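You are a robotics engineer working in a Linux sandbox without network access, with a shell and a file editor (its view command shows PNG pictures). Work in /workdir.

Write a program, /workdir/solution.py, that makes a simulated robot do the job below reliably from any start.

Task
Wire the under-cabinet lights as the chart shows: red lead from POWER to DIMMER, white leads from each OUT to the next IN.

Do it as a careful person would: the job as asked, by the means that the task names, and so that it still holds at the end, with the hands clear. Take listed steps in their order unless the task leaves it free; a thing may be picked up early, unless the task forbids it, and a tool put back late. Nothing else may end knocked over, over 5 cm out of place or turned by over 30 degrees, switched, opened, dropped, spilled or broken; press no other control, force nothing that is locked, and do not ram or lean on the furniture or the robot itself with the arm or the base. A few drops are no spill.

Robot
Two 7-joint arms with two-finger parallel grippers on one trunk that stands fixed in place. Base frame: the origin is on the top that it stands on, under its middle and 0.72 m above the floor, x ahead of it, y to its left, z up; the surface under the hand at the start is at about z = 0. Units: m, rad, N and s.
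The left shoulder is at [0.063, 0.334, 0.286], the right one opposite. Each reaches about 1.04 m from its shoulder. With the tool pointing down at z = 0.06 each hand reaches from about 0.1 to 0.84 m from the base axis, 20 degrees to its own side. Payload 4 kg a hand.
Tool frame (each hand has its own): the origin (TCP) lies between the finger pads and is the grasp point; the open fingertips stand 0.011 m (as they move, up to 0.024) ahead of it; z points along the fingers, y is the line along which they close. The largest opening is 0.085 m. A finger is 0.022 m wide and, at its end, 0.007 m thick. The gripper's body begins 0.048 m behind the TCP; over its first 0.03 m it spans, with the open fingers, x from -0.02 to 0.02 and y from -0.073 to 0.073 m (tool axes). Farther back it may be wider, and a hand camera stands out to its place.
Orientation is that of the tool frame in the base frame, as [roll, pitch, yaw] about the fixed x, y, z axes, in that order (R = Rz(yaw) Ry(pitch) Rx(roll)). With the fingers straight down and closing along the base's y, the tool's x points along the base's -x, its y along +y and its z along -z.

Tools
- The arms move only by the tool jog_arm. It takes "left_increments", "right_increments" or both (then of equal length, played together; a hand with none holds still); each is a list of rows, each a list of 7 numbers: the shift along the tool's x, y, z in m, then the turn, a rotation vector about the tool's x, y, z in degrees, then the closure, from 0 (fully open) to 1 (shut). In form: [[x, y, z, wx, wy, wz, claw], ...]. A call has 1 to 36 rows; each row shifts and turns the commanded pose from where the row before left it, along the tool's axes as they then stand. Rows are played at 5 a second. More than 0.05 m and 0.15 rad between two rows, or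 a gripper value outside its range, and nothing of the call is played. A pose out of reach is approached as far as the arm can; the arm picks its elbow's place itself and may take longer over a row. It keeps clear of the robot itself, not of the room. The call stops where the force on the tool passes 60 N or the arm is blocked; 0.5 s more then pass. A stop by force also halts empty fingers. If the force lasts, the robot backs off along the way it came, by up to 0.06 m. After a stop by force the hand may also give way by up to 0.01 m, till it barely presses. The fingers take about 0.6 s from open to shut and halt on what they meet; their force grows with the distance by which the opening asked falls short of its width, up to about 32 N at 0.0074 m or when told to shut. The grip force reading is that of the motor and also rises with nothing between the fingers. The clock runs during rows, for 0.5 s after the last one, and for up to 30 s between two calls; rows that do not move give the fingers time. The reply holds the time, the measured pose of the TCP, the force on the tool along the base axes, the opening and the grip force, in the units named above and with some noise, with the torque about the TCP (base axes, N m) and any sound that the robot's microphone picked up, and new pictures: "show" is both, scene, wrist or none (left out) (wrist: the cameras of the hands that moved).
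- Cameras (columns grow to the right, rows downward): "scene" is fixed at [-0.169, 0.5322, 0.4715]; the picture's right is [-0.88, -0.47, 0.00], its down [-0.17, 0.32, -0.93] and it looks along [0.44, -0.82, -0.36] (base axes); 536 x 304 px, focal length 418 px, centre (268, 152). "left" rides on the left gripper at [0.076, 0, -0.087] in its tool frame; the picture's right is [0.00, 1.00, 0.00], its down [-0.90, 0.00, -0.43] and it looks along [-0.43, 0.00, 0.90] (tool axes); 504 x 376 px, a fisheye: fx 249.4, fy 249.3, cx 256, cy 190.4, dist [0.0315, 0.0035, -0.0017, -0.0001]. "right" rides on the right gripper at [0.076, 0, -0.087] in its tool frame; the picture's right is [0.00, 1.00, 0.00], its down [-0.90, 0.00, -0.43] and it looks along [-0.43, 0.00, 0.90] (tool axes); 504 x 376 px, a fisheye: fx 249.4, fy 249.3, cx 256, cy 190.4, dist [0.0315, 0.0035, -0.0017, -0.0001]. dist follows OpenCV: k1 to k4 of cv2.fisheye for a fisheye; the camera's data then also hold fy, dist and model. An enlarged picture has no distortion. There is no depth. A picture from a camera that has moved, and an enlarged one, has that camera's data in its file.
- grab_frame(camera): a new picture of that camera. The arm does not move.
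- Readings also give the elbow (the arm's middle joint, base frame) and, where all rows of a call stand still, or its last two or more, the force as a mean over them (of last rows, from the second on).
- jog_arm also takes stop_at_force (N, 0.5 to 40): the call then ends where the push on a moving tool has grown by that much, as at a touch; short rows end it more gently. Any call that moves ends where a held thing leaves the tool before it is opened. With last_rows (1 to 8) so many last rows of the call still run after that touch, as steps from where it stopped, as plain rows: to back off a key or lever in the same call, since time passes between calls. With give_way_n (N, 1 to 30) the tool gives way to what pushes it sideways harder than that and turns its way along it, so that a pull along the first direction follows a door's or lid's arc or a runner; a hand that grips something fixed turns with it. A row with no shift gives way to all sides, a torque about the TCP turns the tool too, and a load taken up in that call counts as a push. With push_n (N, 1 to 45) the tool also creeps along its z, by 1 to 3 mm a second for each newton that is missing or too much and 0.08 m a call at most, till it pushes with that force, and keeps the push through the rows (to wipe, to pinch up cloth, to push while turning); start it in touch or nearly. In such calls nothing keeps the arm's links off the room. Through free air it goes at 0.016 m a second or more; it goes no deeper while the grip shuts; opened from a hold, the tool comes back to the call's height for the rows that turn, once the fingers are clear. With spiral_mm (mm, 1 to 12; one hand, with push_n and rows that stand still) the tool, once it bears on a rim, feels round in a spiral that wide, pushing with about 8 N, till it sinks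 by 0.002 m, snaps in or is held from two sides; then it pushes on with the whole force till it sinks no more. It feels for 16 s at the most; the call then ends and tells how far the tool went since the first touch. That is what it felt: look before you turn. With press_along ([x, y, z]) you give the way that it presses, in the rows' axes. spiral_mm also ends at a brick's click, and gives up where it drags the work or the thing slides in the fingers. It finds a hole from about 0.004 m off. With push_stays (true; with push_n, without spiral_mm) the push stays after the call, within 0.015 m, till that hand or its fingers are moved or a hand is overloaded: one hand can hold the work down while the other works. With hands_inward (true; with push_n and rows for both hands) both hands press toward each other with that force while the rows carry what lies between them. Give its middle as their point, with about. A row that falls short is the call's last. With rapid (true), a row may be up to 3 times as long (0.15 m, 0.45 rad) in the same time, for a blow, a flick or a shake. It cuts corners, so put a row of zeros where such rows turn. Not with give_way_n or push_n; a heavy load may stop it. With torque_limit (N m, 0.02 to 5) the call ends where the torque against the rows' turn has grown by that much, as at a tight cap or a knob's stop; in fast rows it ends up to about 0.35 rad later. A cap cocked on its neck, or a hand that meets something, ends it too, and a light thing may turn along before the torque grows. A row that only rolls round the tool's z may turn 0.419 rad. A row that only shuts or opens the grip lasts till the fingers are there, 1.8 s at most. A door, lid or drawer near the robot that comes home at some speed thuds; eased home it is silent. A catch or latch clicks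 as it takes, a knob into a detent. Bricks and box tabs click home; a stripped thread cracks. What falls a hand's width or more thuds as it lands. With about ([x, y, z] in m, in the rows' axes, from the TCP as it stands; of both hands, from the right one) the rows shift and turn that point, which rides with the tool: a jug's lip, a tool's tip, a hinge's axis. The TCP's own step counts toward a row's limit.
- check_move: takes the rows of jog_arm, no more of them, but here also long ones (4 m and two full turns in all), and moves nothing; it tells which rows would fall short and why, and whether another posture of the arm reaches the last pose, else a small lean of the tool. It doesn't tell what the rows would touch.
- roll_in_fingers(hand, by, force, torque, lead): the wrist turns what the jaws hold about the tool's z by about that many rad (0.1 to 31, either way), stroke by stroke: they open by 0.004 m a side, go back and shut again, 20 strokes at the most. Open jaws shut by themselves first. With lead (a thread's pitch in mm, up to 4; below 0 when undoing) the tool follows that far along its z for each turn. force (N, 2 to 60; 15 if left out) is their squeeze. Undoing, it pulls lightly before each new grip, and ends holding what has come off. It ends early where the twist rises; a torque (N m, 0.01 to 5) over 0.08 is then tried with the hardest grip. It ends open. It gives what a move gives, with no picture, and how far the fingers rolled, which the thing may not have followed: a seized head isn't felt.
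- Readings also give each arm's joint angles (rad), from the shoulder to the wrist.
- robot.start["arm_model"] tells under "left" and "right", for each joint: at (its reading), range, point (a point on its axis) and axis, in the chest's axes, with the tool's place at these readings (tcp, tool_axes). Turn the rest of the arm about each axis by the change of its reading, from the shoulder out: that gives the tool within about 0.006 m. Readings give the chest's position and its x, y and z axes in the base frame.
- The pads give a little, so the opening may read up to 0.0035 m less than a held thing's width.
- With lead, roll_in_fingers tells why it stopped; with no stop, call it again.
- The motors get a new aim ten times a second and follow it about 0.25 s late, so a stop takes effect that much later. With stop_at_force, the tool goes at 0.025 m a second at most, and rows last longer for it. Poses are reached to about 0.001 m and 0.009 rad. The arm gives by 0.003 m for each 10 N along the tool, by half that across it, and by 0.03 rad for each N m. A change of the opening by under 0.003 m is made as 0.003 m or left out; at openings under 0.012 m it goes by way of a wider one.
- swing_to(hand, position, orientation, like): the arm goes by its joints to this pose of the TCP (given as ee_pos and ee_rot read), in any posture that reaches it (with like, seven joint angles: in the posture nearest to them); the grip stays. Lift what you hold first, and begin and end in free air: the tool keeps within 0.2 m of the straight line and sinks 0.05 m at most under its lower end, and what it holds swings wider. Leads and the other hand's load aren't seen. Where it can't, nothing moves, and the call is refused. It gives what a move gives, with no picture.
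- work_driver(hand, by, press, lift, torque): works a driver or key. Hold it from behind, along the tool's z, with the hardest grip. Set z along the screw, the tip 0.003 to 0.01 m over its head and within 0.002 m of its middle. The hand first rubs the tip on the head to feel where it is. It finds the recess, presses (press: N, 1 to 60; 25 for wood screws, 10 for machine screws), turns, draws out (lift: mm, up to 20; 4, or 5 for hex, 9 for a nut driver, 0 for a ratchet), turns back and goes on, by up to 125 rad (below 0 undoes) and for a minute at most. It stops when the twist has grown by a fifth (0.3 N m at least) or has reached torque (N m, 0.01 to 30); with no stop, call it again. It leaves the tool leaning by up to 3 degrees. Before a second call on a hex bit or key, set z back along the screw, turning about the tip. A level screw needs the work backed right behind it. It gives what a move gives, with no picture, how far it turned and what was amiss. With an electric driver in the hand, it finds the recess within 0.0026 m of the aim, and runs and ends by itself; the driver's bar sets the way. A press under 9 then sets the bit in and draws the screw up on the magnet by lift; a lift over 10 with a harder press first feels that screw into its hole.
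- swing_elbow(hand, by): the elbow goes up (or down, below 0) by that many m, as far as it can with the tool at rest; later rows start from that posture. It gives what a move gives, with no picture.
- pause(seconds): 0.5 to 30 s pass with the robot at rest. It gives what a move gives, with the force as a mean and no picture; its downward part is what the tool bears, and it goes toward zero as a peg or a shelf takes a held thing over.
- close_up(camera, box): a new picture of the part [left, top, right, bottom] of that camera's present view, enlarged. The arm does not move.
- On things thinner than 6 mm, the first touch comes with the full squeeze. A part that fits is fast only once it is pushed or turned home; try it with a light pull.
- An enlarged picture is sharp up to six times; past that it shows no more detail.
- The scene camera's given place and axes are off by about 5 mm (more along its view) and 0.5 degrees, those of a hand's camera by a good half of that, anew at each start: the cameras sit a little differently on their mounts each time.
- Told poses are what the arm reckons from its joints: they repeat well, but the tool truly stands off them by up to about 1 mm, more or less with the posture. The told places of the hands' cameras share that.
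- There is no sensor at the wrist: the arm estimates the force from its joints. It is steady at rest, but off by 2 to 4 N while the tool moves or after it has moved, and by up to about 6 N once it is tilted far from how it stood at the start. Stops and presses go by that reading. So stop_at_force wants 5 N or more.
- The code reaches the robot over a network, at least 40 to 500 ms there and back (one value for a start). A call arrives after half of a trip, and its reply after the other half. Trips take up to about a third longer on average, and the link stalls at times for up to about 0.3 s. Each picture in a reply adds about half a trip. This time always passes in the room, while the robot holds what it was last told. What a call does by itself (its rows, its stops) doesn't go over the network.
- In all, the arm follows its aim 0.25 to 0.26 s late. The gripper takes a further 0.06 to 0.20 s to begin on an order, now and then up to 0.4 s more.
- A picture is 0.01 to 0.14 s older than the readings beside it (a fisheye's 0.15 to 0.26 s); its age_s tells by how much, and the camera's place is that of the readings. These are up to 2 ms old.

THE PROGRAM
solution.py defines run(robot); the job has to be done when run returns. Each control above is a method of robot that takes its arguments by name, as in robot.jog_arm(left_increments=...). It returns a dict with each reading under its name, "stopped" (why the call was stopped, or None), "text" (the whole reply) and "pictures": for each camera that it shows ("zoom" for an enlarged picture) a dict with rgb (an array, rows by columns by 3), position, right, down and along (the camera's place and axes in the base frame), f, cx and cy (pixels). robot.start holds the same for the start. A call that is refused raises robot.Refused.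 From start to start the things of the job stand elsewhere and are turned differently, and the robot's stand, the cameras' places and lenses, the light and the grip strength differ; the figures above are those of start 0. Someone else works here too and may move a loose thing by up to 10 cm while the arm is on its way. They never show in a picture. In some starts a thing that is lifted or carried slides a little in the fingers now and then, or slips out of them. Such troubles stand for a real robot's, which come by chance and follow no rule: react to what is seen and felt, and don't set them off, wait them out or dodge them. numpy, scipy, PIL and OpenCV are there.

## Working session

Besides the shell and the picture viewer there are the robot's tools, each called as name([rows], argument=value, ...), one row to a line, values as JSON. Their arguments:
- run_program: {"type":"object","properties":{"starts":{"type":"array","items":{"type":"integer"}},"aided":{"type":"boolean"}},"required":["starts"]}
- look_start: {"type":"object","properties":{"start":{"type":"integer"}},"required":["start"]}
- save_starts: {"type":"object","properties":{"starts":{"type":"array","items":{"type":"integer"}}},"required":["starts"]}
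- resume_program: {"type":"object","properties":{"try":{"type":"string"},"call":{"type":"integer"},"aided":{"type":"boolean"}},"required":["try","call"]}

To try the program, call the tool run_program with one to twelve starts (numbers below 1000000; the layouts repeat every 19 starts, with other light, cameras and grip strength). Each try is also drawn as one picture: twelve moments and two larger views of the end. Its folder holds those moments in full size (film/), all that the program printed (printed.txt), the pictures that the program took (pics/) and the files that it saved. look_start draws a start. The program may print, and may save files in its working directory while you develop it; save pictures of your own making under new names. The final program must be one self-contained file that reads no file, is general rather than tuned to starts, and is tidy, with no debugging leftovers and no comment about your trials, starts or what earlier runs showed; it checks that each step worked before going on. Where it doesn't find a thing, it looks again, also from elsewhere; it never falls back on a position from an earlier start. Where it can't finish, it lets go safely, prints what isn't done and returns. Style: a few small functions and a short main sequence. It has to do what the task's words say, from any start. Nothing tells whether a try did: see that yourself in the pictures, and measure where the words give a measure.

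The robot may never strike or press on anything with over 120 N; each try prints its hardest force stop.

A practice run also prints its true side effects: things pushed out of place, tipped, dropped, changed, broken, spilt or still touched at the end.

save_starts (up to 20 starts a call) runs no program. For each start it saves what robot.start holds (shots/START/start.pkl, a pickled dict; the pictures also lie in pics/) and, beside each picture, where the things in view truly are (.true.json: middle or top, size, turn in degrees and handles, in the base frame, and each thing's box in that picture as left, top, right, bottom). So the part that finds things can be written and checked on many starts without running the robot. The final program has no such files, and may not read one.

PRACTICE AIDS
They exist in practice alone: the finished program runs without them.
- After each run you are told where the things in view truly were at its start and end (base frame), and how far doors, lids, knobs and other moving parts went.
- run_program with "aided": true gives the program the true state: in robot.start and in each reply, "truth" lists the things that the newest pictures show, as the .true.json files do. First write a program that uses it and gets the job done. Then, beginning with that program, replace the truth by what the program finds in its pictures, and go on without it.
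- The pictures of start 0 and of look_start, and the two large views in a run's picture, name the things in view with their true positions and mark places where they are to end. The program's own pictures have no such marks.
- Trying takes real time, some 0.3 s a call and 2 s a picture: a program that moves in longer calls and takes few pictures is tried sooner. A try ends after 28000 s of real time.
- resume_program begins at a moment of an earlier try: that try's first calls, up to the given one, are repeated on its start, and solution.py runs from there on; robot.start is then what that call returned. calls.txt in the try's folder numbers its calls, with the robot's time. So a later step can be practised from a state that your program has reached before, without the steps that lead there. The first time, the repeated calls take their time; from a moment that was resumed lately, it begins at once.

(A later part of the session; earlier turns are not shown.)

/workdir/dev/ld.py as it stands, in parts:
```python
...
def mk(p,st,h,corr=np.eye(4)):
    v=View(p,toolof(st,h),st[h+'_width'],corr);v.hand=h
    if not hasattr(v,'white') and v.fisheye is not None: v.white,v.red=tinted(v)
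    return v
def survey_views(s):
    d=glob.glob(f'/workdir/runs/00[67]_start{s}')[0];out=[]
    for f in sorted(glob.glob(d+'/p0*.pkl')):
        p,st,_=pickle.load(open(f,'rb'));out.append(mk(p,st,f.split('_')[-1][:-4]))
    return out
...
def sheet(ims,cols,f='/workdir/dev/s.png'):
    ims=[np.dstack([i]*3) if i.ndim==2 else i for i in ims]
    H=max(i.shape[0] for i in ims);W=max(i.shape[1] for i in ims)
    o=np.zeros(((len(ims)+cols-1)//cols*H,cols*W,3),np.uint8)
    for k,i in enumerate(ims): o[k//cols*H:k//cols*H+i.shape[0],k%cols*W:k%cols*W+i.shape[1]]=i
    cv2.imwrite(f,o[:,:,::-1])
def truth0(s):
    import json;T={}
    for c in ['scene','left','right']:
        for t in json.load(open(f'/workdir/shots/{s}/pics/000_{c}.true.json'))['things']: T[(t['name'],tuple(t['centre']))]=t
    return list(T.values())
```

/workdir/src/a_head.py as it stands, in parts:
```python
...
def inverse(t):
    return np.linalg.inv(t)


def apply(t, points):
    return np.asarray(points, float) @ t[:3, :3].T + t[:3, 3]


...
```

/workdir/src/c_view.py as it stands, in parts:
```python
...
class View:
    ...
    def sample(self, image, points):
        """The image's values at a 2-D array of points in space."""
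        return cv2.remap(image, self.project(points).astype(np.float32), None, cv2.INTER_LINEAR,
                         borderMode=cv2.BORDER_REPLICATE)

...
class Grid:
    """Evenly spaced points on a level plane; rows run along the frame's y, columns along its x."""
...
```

View /workdir/dev/s.png

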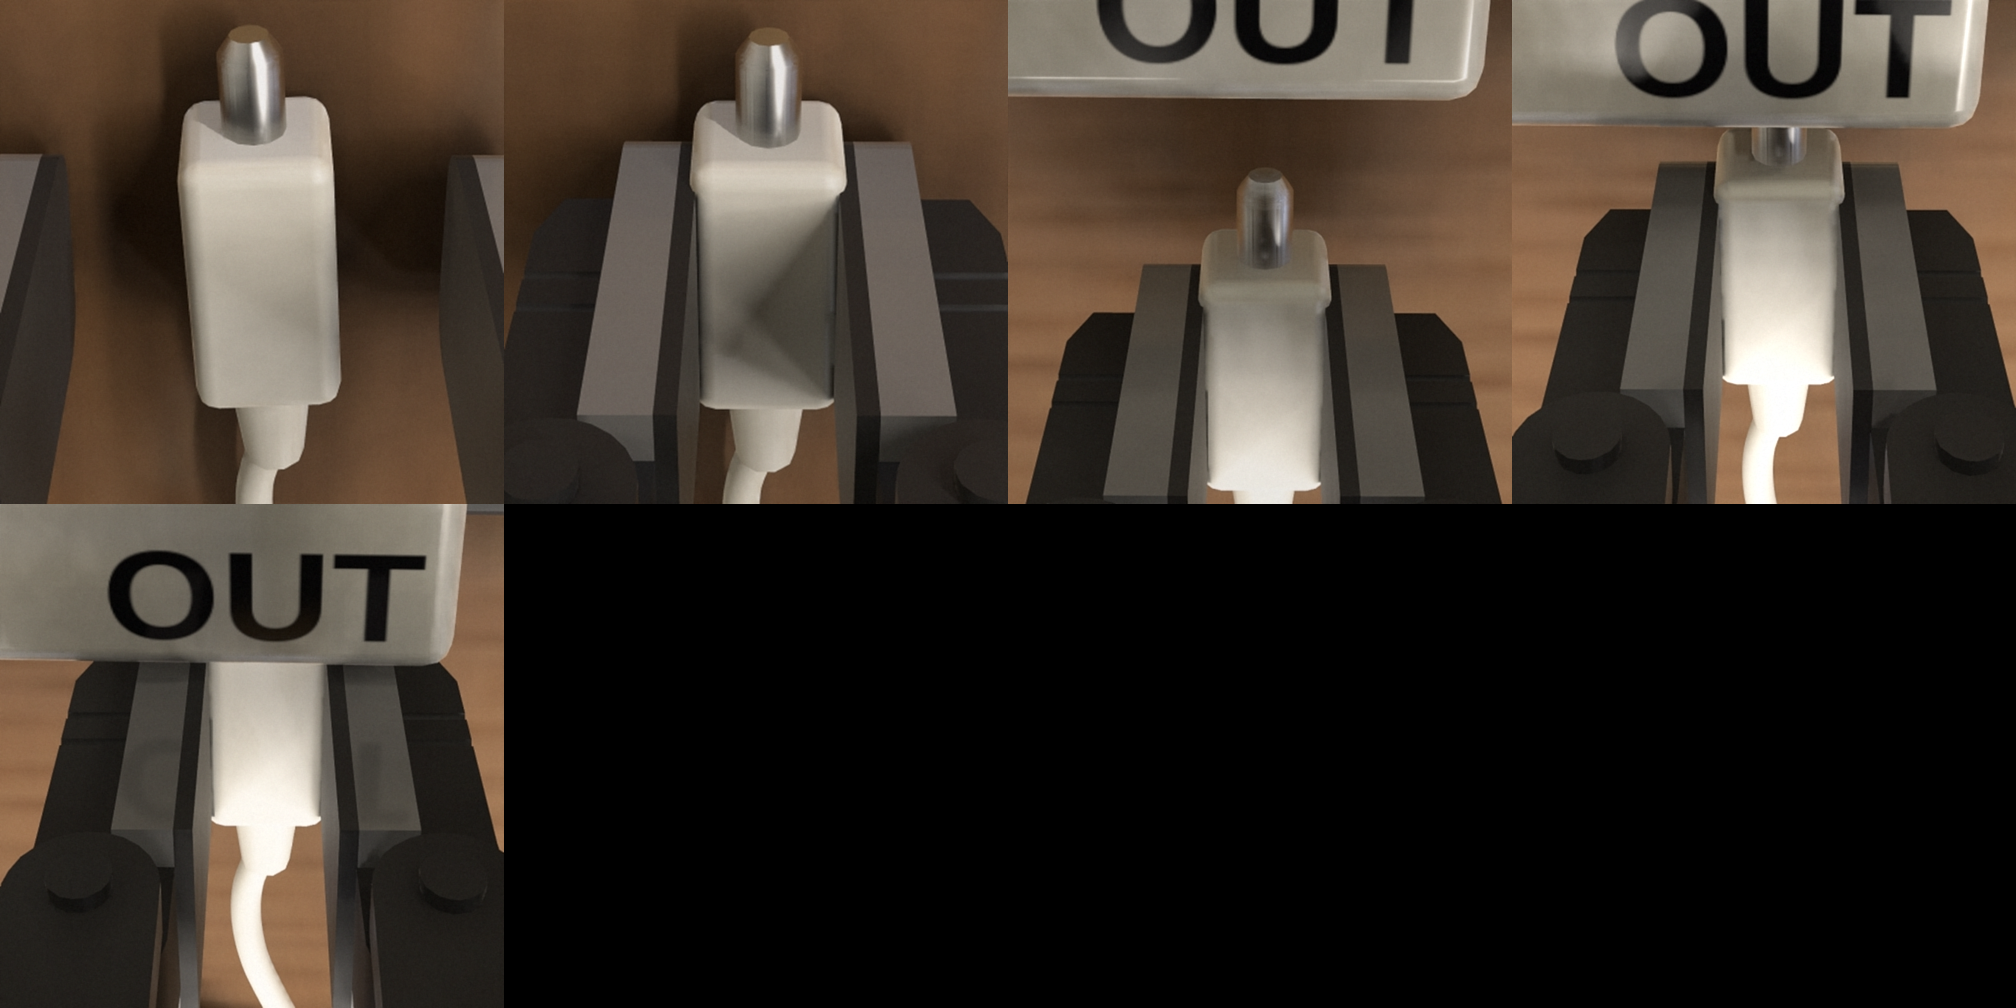

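View /workdir/dev/s2.png

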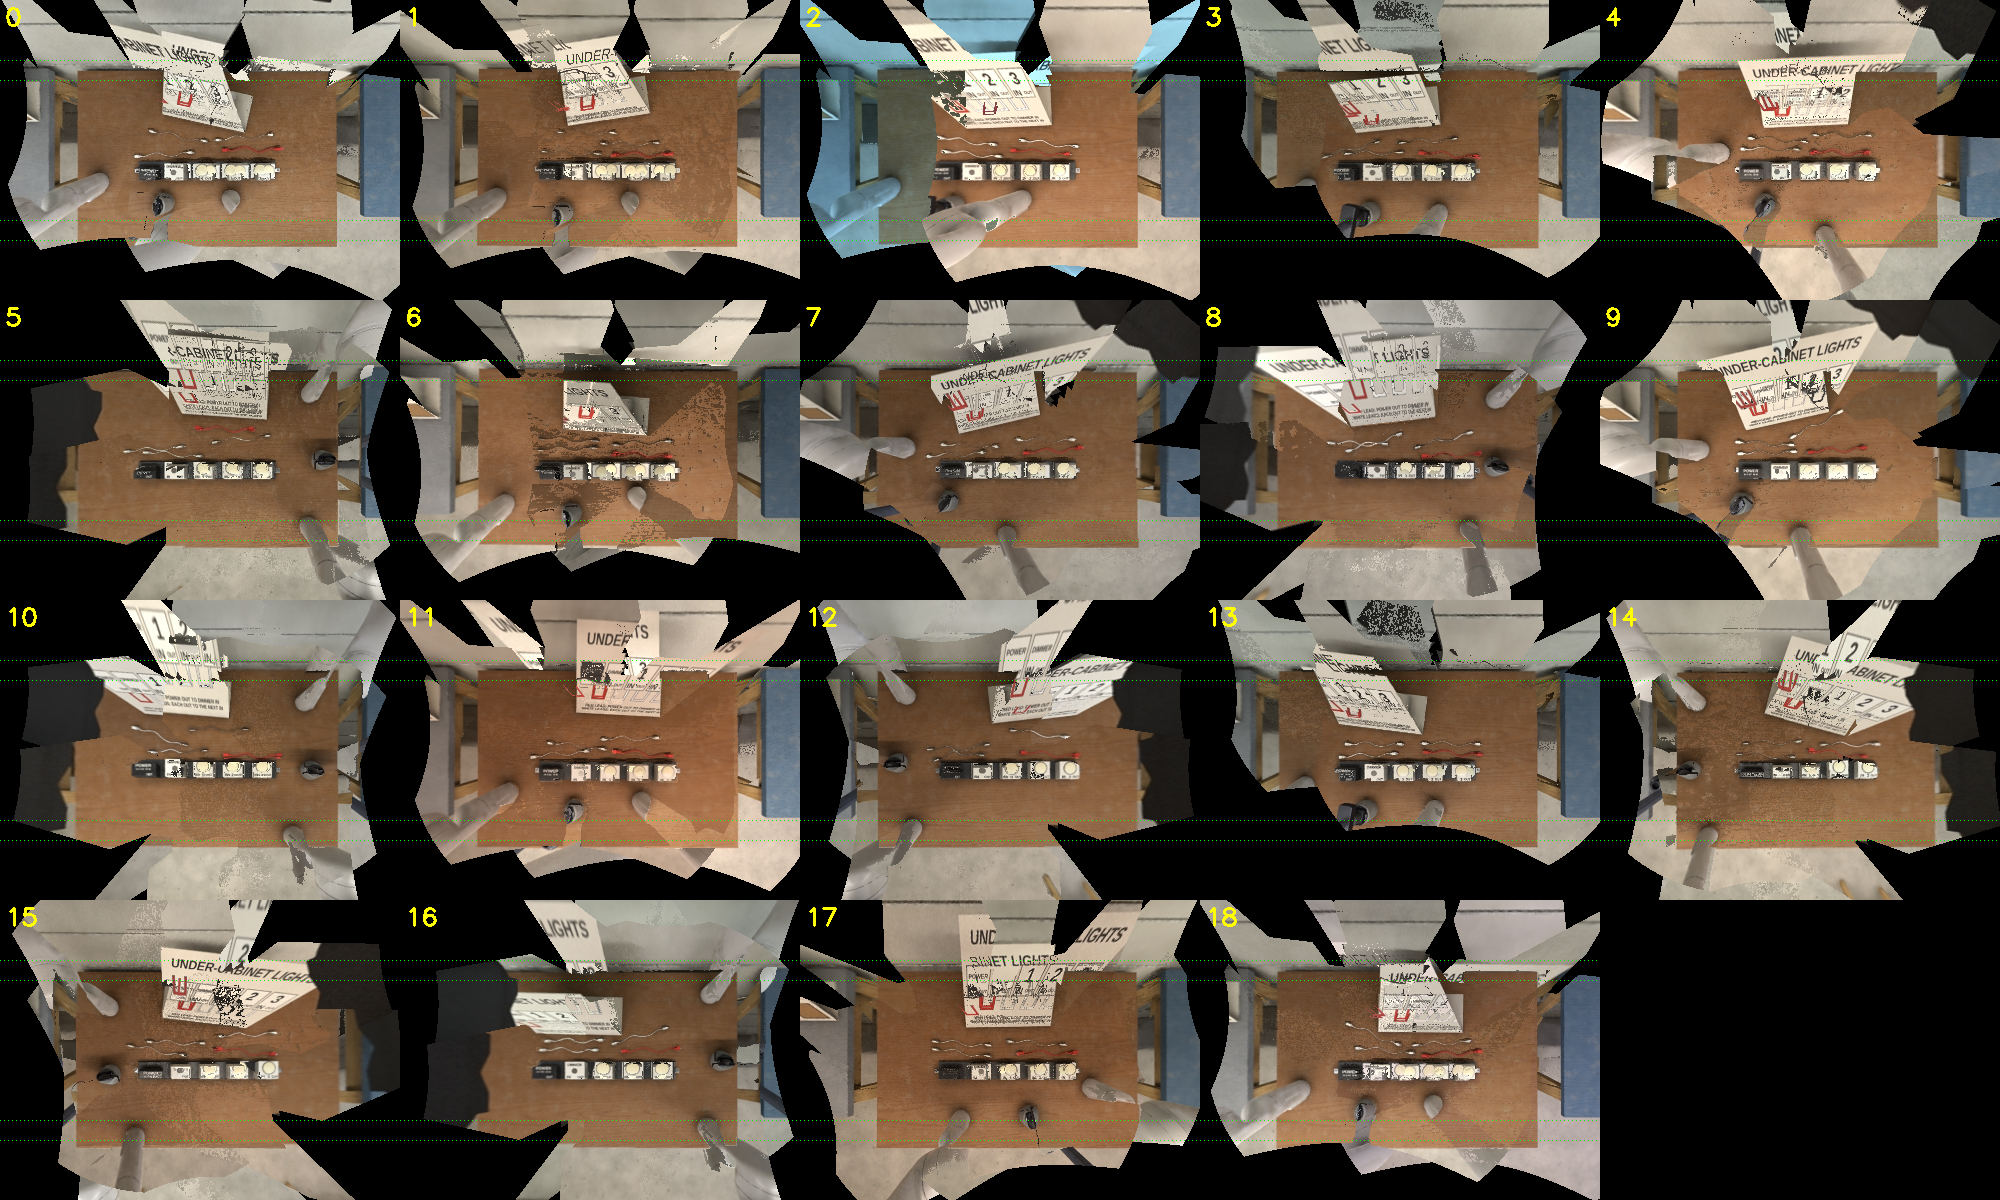

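```bash
cd /workdir
cat > dev/t10.py <<'E'
exec(open('/workdir/dev/ld.py').read())
for t in truth0(12)+truth0(0)[:6]: print(t)
p,st,tr=pickle.load(open('runs/005_start12/p002_right.pkl','rb'));v=mk(p,st,'right')
def onz(v,uv,z):
    d=v.camera[:3,:3]@np.r_[(np.array(uv)-v.centre)/v.focal,1];return v.eye+d*(z-v.eye[2])/d[2]
for n,uv,z in [('top front L',(179,178),.0135),('top front R',(333,172),.0135),('top rear L',(196,402),.0135),('top rear R',(341,394),.0135),('bottom front',(255,98),0.0005),('pin tip',(248,35),.007),('pin base',(254,117),.007),('pinL',(218,80),.007),('pinR',(284,78),.007),('tipL',(229,36),.007),('tipR',(268,34),.007),('cone L',(235,408),.007),('cone R',(309,405),.007),('cone endL',(246,462),.007),('cone endR',(299,458),.007),('cable L',(237,495),.005),('cable R',(273,495),.005)]:
    print(n,apply(inverse(v.tool),onz(v,uv,z))*1000)
st=pickle.load(open('shots/0/start.pkl','rb'));print(st['arm_model']['right']);print(st['text'][-600:])
E
python dev/t10.py; cat runs/005_start12/printed.txt | cut -c1-330 | tail -22
```

```text
{'name': 'red lead', 'centre': [0.754, 0.005, 0.003], 'corners': [[0.643, 0.015, 0.007], [0.864, -0.005, 0.007], [0.864, -0.005, 0.007], [0.643, 0.015, 0.007]], 'top_z': 0.007, 'box': [310, 230, 334, 300]}
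{'name': 'red plug', 'centre': [0.622, 0.017, 0.007], 'size': [0.013, 0.013, 0.046], 'yaw': 54.0, 'tilt': 90, 'foot_top_z': [0.0, 0.013], 'box': [331, 211, 341, 232]}
{'name': 'red plug', 'centre': [0.885, -0.006, 0.007], 'size': [0.013, 0.013, 0.046], 'yaw': 70.0, 'tilt': 90, 'foot_top_z': [0.0, 0.013], 'box': [306, 299, 313, 312]}
{'name': 'white lead', 'centre': [0.29, 0.045, 0.005], 'corners': [[0.184, 0.061, 0.007], [0.397, 0.022, 0.007], [0.397, 0.022, 0.007], [0.184, 0.061, 0.007]], 'top_z': 0.007, 'box': [336, -21, 405, 110]}
{'name': 'white plug', 'centre': [0.163, 0.06, 0.007], 'size': [0.013, 0.013, 0.046], 'yaw': -26.0, 'tilt': 90, 'foot_top_z': [0.0, 0.013], 'box': [369, -38, 391, -9]}
{'name': 'white plug', 'centre': [0.418, 0.019, 0.007], 'size': [0.013, 0.013, 0.046], 'yaw': 0.0, 'tilt': 90, 'foot_top_z': [0.0, 0.013], 'box': [345, 104, 359, 132]}
{'name': 'white lead', 'centre': [0.318, 0.043, 0.003], 'corners': [[0.211, 0.01, 0.007], [0.211, 0.01, 0.007], [0.427, 0.069, 0.007], [0.427, 0.069, 0.007]], 'top_z': 0.007, 'box': [350, -3, 382, 125]}
{'name': 'white plug', 'centre': [0.191, 0.005, 0.007], 'size': [0.013, 0.013, 0.046], 'yaw': -156.0, 'tilt': 90, 'foot_top_z': [0.0, 0.013], 'box': [341, -28, 357, -1]}
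{'name': 'white plug', 'centre': [0.448, 0.07, 0.007], 'size': [0.013, 0.013, 0.046], 'yaw': -156.0, 'tilt': 90, 'foot_top_z': [0.0, 0.013], 'box': [370, 124, 382, 149]}
{'name': 'white lead', 'centre': [0.71, 0.112, 0.003], 'corners': [[0.601, 0.13, 0.007], [0.82, 0.095, 0.007], [0.82, 0.095, 0.007], [0.601, 0.13, 0.007]], 'top_z': 0.007, 'box': [373, 211, 387, 246]}
{'name': 'white plug', 'centre': [0.58, 0.134, 0.007], 'size': [0.013, 0.013, 0.046], 'yaw': 59.0, 'tilt': 90, 'foot_top_z': [0.0, 0.013], 'box': [386, 192, 397, 212]}
{'name': 'white plug', 'centre': [0.84, 0.091, 0.007], 'size': [0.013, 0.013, 0.046], 'yaw': 42.0, 'tilt': 90, 'foot_top_z': [0.0, 0.013]}
{'name': 'wiring chart', 'centre': [0.68, 0.28, 0.133], 'size': [0.42, 0.193, 0.265], 'yaw': 4.0, 'tilt': 0, 'foot_top_z': [0.0, 0.265], 'box': [369, 145, 550, 384]}
{'name': 'red lead', 'centre': [0.319, -0.402, 0.003], 'corners': [[0.302, -0.292, 0.007], [0.336, -0.512, 0.007], [0.336, -0.512, 0.007], [0.302, -0.292, 0.007]], 'top_z': 0.007, 'box': [278, 51, 411, 89]}
{'name': 'red plug', 'centre': [0.299, -0.272, 0.007], 'size': [0.013, 0.013, 0.046], 'yaw': -22.0, 'tilt': 90, 'foot_top_z': [0.0, 0.013], 'box': [404, 59, 430, 75]}
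{'name': 'red plug', 'centre': [0.339, -0.532, 0.007], 'size': [0.013, 0.013, 0.046], 'yaw': -6.0, 'tilt': 90, 'foot_top_z': [0.0, 0.013], 'box': [249, 71, 279, 81]}
{'name': 'white lead', 'centre': [0.238, 0.029, 0.003], 'corners': [[0.216, 0.137, 0.007], [0.216, 0.137, 0.007], [0.26, -0.08, 0.007], [0.26, -0.08, 0.007]], 'top_z': 0.007, 'box': [486, 48, 540, 91]}
{'name': 'white plug', 'centre': [0.212, 0.158, 0.007], 'size': [0.013, 0.013, 0.046], 'yaw': -10.0, 'tilt': 90, 'foot_top_z': [0.0, 0.013]}
{'name': 'white plug', 'centre': [0.264, -0.101, 0.007], 'size': [0.013, 0.013, 0.046], 'yaw': -27.0, 'tilt': 90, 'foot_top_z': [0.0, 0.013], 'box': [474, 59, 494, 76]}
top front L [14.0071 -5.3551 13.0698]
top front R [14.5673  7.189  13.0738]
top rear L [-9.5047 -4.3718 13.1173]
top rear R [-8.6182  8.4562 13.1207]
bottom front [14.0215  0.8843 26.0724]
pin tip [23.7663  0.2776 19.5526]
pin base [15.9043  0.7767 19.5685]
pinL [19.5105 -2.2484 19.5601]
pinR [19.6954  3.2937 19.562 ]
tipL [23.675  -1.2946 19.5522]
tipR [23.8575  1.9315 19.5531]
cone L [-16.0377  -1.0117  19.6317]
cone R [-15.6844   5.9913  19.6339]
cone endL [-22.7799   0.0163  19.6456]
cone endR [-22.2807   5.137   19.6467]
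cable L [-29.0486  -0.9006  21.6578]
cable R [-29.0558   2.6959  21.6593]
{'at': [-0.09564, 0.29339, 0.59132, 1.55334, -0.16598, 1.34495, -2.43788], 'range': [[-3.05433, 3.05433], [-2.19911, 2.19911], [-3.05433, 3.05433], [0.03491, 2.53073], [-3.05433, 3.05433], [-2.04204, 2.04204], [-3.05433, 3.05433]], 'point': [[0.06, -0.33, -0.1283], [0.0595, -0.3354, 0.0], [0.1194, -0.3475, 0.2014], [0.1839, -0.3484, 0.4018], [0.3426, -0.475, 0.3542], [0.4214, -0.5417, 0.3306], [0.4216, -0.5416, 0.1631]], 'axis': [[0.0, 0.0, 1.0], [0.0954, 0.9954, 0.0], [-0.2879, 0.0276, -0.9573], [0.6104, 0.7755, -0.1612], [-0.7428, 0.6311, 0.2233], [0.6475, 0.7621, -0.0001], [-0.0003, 0.0005, 1.0]], 'slides': [False, False, False, False, False, False, False], 'tcp': [0.4216, -0.5417, 0.0211], 'tool_axes': [[-1.0, 0.0005, -0.0003], [0.0005, 1.0, -0.0005], [0.0003, -0.0005, -1.0]]}
[0.0, 0.0, 0.0]
left_torque: [0.0, 0.0, 0.0]
left_width: 0.0853
left_gripper_force: 0.1
left_joint angles: [0.62, 0.524, -0.15, 0.976, 0.075, 1.648, 2.398]
left_elbow: [0.2341, 0.213, 0.6509]
right_ee_pos: [0.4217, -0.5417, 0.3066]
right_ee_rot: [-3.142, 0.0, 3.142]
right_wrist_force: [0.0, 0.0, 0.0]
right_torque: [0.0, 0.0, 0.0]
right_width: 0.0853
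right_gripper_force: 0.1
right_joint angles: [-0.096, 0.293, 0.592, 1.553, -0.166, 1.346, -2.438]
right_elbow: [0.1841, -0.3478, 0.688]
chest position: [-0.0001, 0.0001, 0.2859]
chest axes: [[1.0, 0.0002, 0.0], [-0.0002, 1.0, 0.0], [0.0, 0.0, 1.0]]
swing right [0.448 0.07  0.2  ] want [ 7.990e-01  6.700e-01  1.000e-03  1.246e+00 -0.000e+00  1.226e+00
 -7.980e-01] got [0.812, 0.668, 0.026, 1.248, -0.019, 1.222, -0.782] [0.4478, 0.0704, 0.1998] None dt 10.2
    []
move right [0.448 0.07  0.06 ] -> [0.4482 0.0692 0.0606] None [-0.5, 1.5, 0.4] 0.0345 t 11.7
move right [0.447 0.07  0.026] -> [0.4468 0.0702 0.0266] None [-0.7, 0.5, 0.1] 0.0345 t 12.6
still [0.4469, 0.0701, 0.0254] 0.0132 35.0 [-0.6, 0.5, -0.2] 14.6
    ["right joints allow a turn about the tool's z of: [2.967, -4.538]"]
move right [0.447 0.    0.12 ] -> [ 4.462e-01 -3.000e-04  1.207e-01] None [-0.5, 0.8, 0.0] 0.0132 t 16.5
move right [ 0.4  -0.05  0.3 ] -> [ 0.4009 -0.0489  0.299 ] None [0.3, 0.4, 0.3] 0.0132 t 19.1
move right [ 0.4336 -0.1465  0.305 ] -> [ 0.4332 -0.1465  0.3048] None [-0.4, 0.3, -0.4] 0.0132 t 22.5
move right [ 0.4336 -0.1465  0.175 ] -> [ 0.4338 -0.1462  0.1756] None [-0.2, 0.0, -0.1] 0.0132 t 24.7
move right [ 0.4339 -0.1395  0.0445] -> [ 0.4337 -0.1401  0.0443] None [-0.6, 0.2, 2.1] 0.0132 t 26.2
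move right [ 0.4348 -0.1165  0.0445] -> [ 0.4348 -0.1277  0.044 ] stopped in row 8 (right hand): the force on the tool changed by as much as was asked; the commanded pose now lies on the row's line, as far along as the tool got [0.6, 0.9, 0.5] 0.0129 t 29.5
    ["right joints allow a turn about the tool's z of: [5.061, -3.142]", "stopped in row 8 (right hand): the force on the tool changed by as much as was asked; the commanded pose now lies on the row's line, as far along as the tool got"]
still [0.4356, -0.1177, 0.0445] 0.0129 34.6 [0.4, 0.2, 0.1] 33.9
    ["right joints allow a turn about the tool's z of: [5.061, -3.142]", 'the right tool went since the first touch: [0.0007, 0.0071, 0.0005]', 'heard: snap', 'stopped in row 3 (right hand): it sank and bears again, or is held from two sides; the commanded pose is now the measured one']
rel -0.011175367592321982 -0.0008433025414877121 0.019499999999999997
still [0.4355, -0.1176, 0.0444] 0.0339 0.0 [-1.2, 1.0, 0.5] 35.7
    ["right joints allow a turn about the tool's z of: [5.061, -3.142]"]
move right [ 0.4356 -0.1177  0.1945] -> [ 0.4356 -0.1174  0.1953] None [-0.8, 1.4, -0.2] 0.0339 t 37.3
```

```bash
cd /workdir && sed -n '/^def run/,$p' runs/007_start10/solution.py; cat > dev/t11.py <<'E'
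exec(open('/workdir/dev/ld.py').read())
rails=pickle.load(open('dev/rails.pkl','rb'))
ims=[]
for s,k in ((17,2),(6,2),(0,2),(11,2)):
    v=survey_views(s)[k];g=Grid(rails[s],(-0.3,-0.22),(0.55,0.12),0.00045,0.012)
    im=v.sample(v.rgb,g.points).astype(np.uint8)
    for u in np.arange(-0.25,0.55,0.05): cv2.line(im,(int((u+.3)/.00045),440),(int((u+.3)/.00045),460),(0,255,0))
    ims.append(im[::-1][:500])
sheet(ims,1)
for s in range(19):
    st=pickle.load(open(f'shots/{s}/start.pkl','rb'));print(s,st['left_ee_pos'],st['left_joint angles'],st['right_ee_pos'],st['right_joint angles'])
E
python dev/t11.py
```

```text
def run(robot):
    b=B(robot);H=('left','right')
    both(b,{h:(np.r_[pose(b.st,h)[0][:2],0.38],down(0)) for h in H})
    for h in H:b.pic(h)
    R=down(0,-0.45)
    both(b,{h:(pose(b.st,h)[0]+[0,0,0.31]+0.31*R[:,2],R) for h in H})
    for h in H:b.pic(h)
0 [0.4595, -0.0045, 0.3655] [0.62, 0.524, -0.15, 0.976, 0.075, 1.648, 2.398] [0.4217, -0.5417, 0.3066] [-0.096, 0.293, 0.592, 1.553, -0.166, 1.346, -2.438]
1 [0.4592, -0.0299, 0.3656] [0.735, 0.564, 0.005, 0.901, -0.003, 1.677, 2.412] [0.4633, -0.6104, 0.2573] [-0.38, 0.48, 0.365, 1.414, -0.173, 1.279, -2.384]
2 [0.4582, -0.0398, 0.3659] [0.742, 0.581, -0.009, 0.869, 0.005, 1.689, 2.395] [0.3996, -0.6214, 0.3532] [-0.426, 0.332, 0.421, 1.328, -0.133, 1.51, -2.307]
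3 [0.5427, 0.0285, 0.2797] [0.307, 0.717, -0.565, 0.998, 0.36, 1.511, 2.365] [0.4654, -0.421, 0.3434] [0.565, 0.379, 1.159, 1.48, -0.344, 1.506, -2.552]
4 [0.4269, 0.1714, 0.3246] [0.098, 0.244, -0.4, 1.541, 0.098, 1.375, 2.635] [0.4408, -0.1306, 0.2789] [0.075, 0.374, -0.574, 1.555, 0.209, 1.274, 2.463]
5 [0.4368, 0.1439, 0.2786] [0.028, 0.354, -0.597, 1.587, 0.206, 1.264, 2.485] [0.4289, -0.1658, 0.3385] [0.009, 0.267, -0.543, 1.487, 0.138, 1.426, 2.587]
6 [0.4599, -0.0021, 0.3666] [0.614, 0.518, -0.152, 0.981, 0.075, 1.646, 2.402] [0.476, -0.5693, 0.298] [-0.096, 0.466, 0.693, 1.37, -0.295, 1.408, -2.36]
7 [0.4322, 0.1577, 0.3401] [-0.01, 0.291, -0.602, 1.463, 0.164, 1.438, 2.546] [0.4549, -0.298, 0.3228] [-0.787, 0.579, -1.452, 1.541, 0.576, 1.529, 2.473]
8 [0.4863, 0.2427, 0.2938] [-0.478, 0.534, -1.101, 1.491, 0.476, 1.41, 2.496] [0.4404, -0.1325, 0.3409] [0.021, 0.349, -0.661, 1.4, 0.213, 1.464, 2.466]
9 [0.4478, 0.1025, 0.2767] [0.129, 0.429, -0.599, 1.492, 0.246, 1.297, 2.391] [0.4825, -0.2501, 0.3073] [-0.529, 0.536, -1.171, 1.477, 0.494, 1.45, 2.492]
10 [0.4198, 0.1871, 0.3562] [-0.148, 0.236, -0.674, 1.485, 0.147, 1.471, 2.615] [0.4133, -0.2031, 0.3589] [-0.532, 0.353, -1.23, 1.504, 0.333, 1.517, 2.445]
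11 [0.4598, 0.0079, 0.3654] [0.698, 0.494, 0.044, 1.018, -0.021, 1.63, 2.48] [0.4232, -0.4173, 0.3458] [0.815, 0.379, 1.499, 1.599, -0.377, 1.518, -2.443]
12 [0.4085, 0.2109, 0.3281] [-0.246, 0.204, -0.702, 1.613, 0.134, 1.375, 2.669] [0.4369, -0.1419, 0.3299] [-0.017, 0.34, -0.681, 1.45, 0.213, 1.426, 2.475]
13 [0.5423, 0.0334, 0.2954] [0.405, 0.667, -0.321, 0.976, 0.197, 1.524, 2.473] [0.4974, -0.4312, 0.3247] [0.45, 0.468, 1.091, 1.417, -0.414, 1.501, -2.519]
14 [0.4163, 0.1966, 0.3157] [-0.454, 0.356, -1.112, 1.607, 0.323, 1.381, 2.447] [0.4934, -0.227, 0.3002] [-0.311, 0.463, -0.848, 1.445, 0.347, 1.389, 2.595]
15 [0.4143, 0.2004, 0.3576] [-0.185, 0.209, -0.667, 1.508, 0.129, 1.471, 2.658] [0.4359, -0.1461, 0.3092] [-0.028, 0.344, -0.675, 1.515, 0.216, 1.36, 2.477]
16 [0.4442, 0.1194, 0.2958] [0.037, 0.403, -0.682, 1.485, 0.257, 1.344, 2.403] [0.4022, -0.2229, 0.35] [-0.592, 0.262, -1.138, 1.576, 0.239, 1.456, 2.581]
17 [0.4084, 0.211, 0.2927] [-0.157, 0.213, -0.59, 1.707, 0.122, 1.26, 2.681] [0.4451, -0.1161, 0.3359] [0.171, 0.351, -0.489, 1.379, 0.164, 1.45, 2.487]
18 [0.4597, -0.0107, 0.3658] [0.696, 0.527, -0.016, 0.962, 0.007, 1.653, 2.433] [0.4406, -0.6098, 0.2832] [-0.375, 0.422, 0.398, 1.422, -0.162, 1.33, -2.36]
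```

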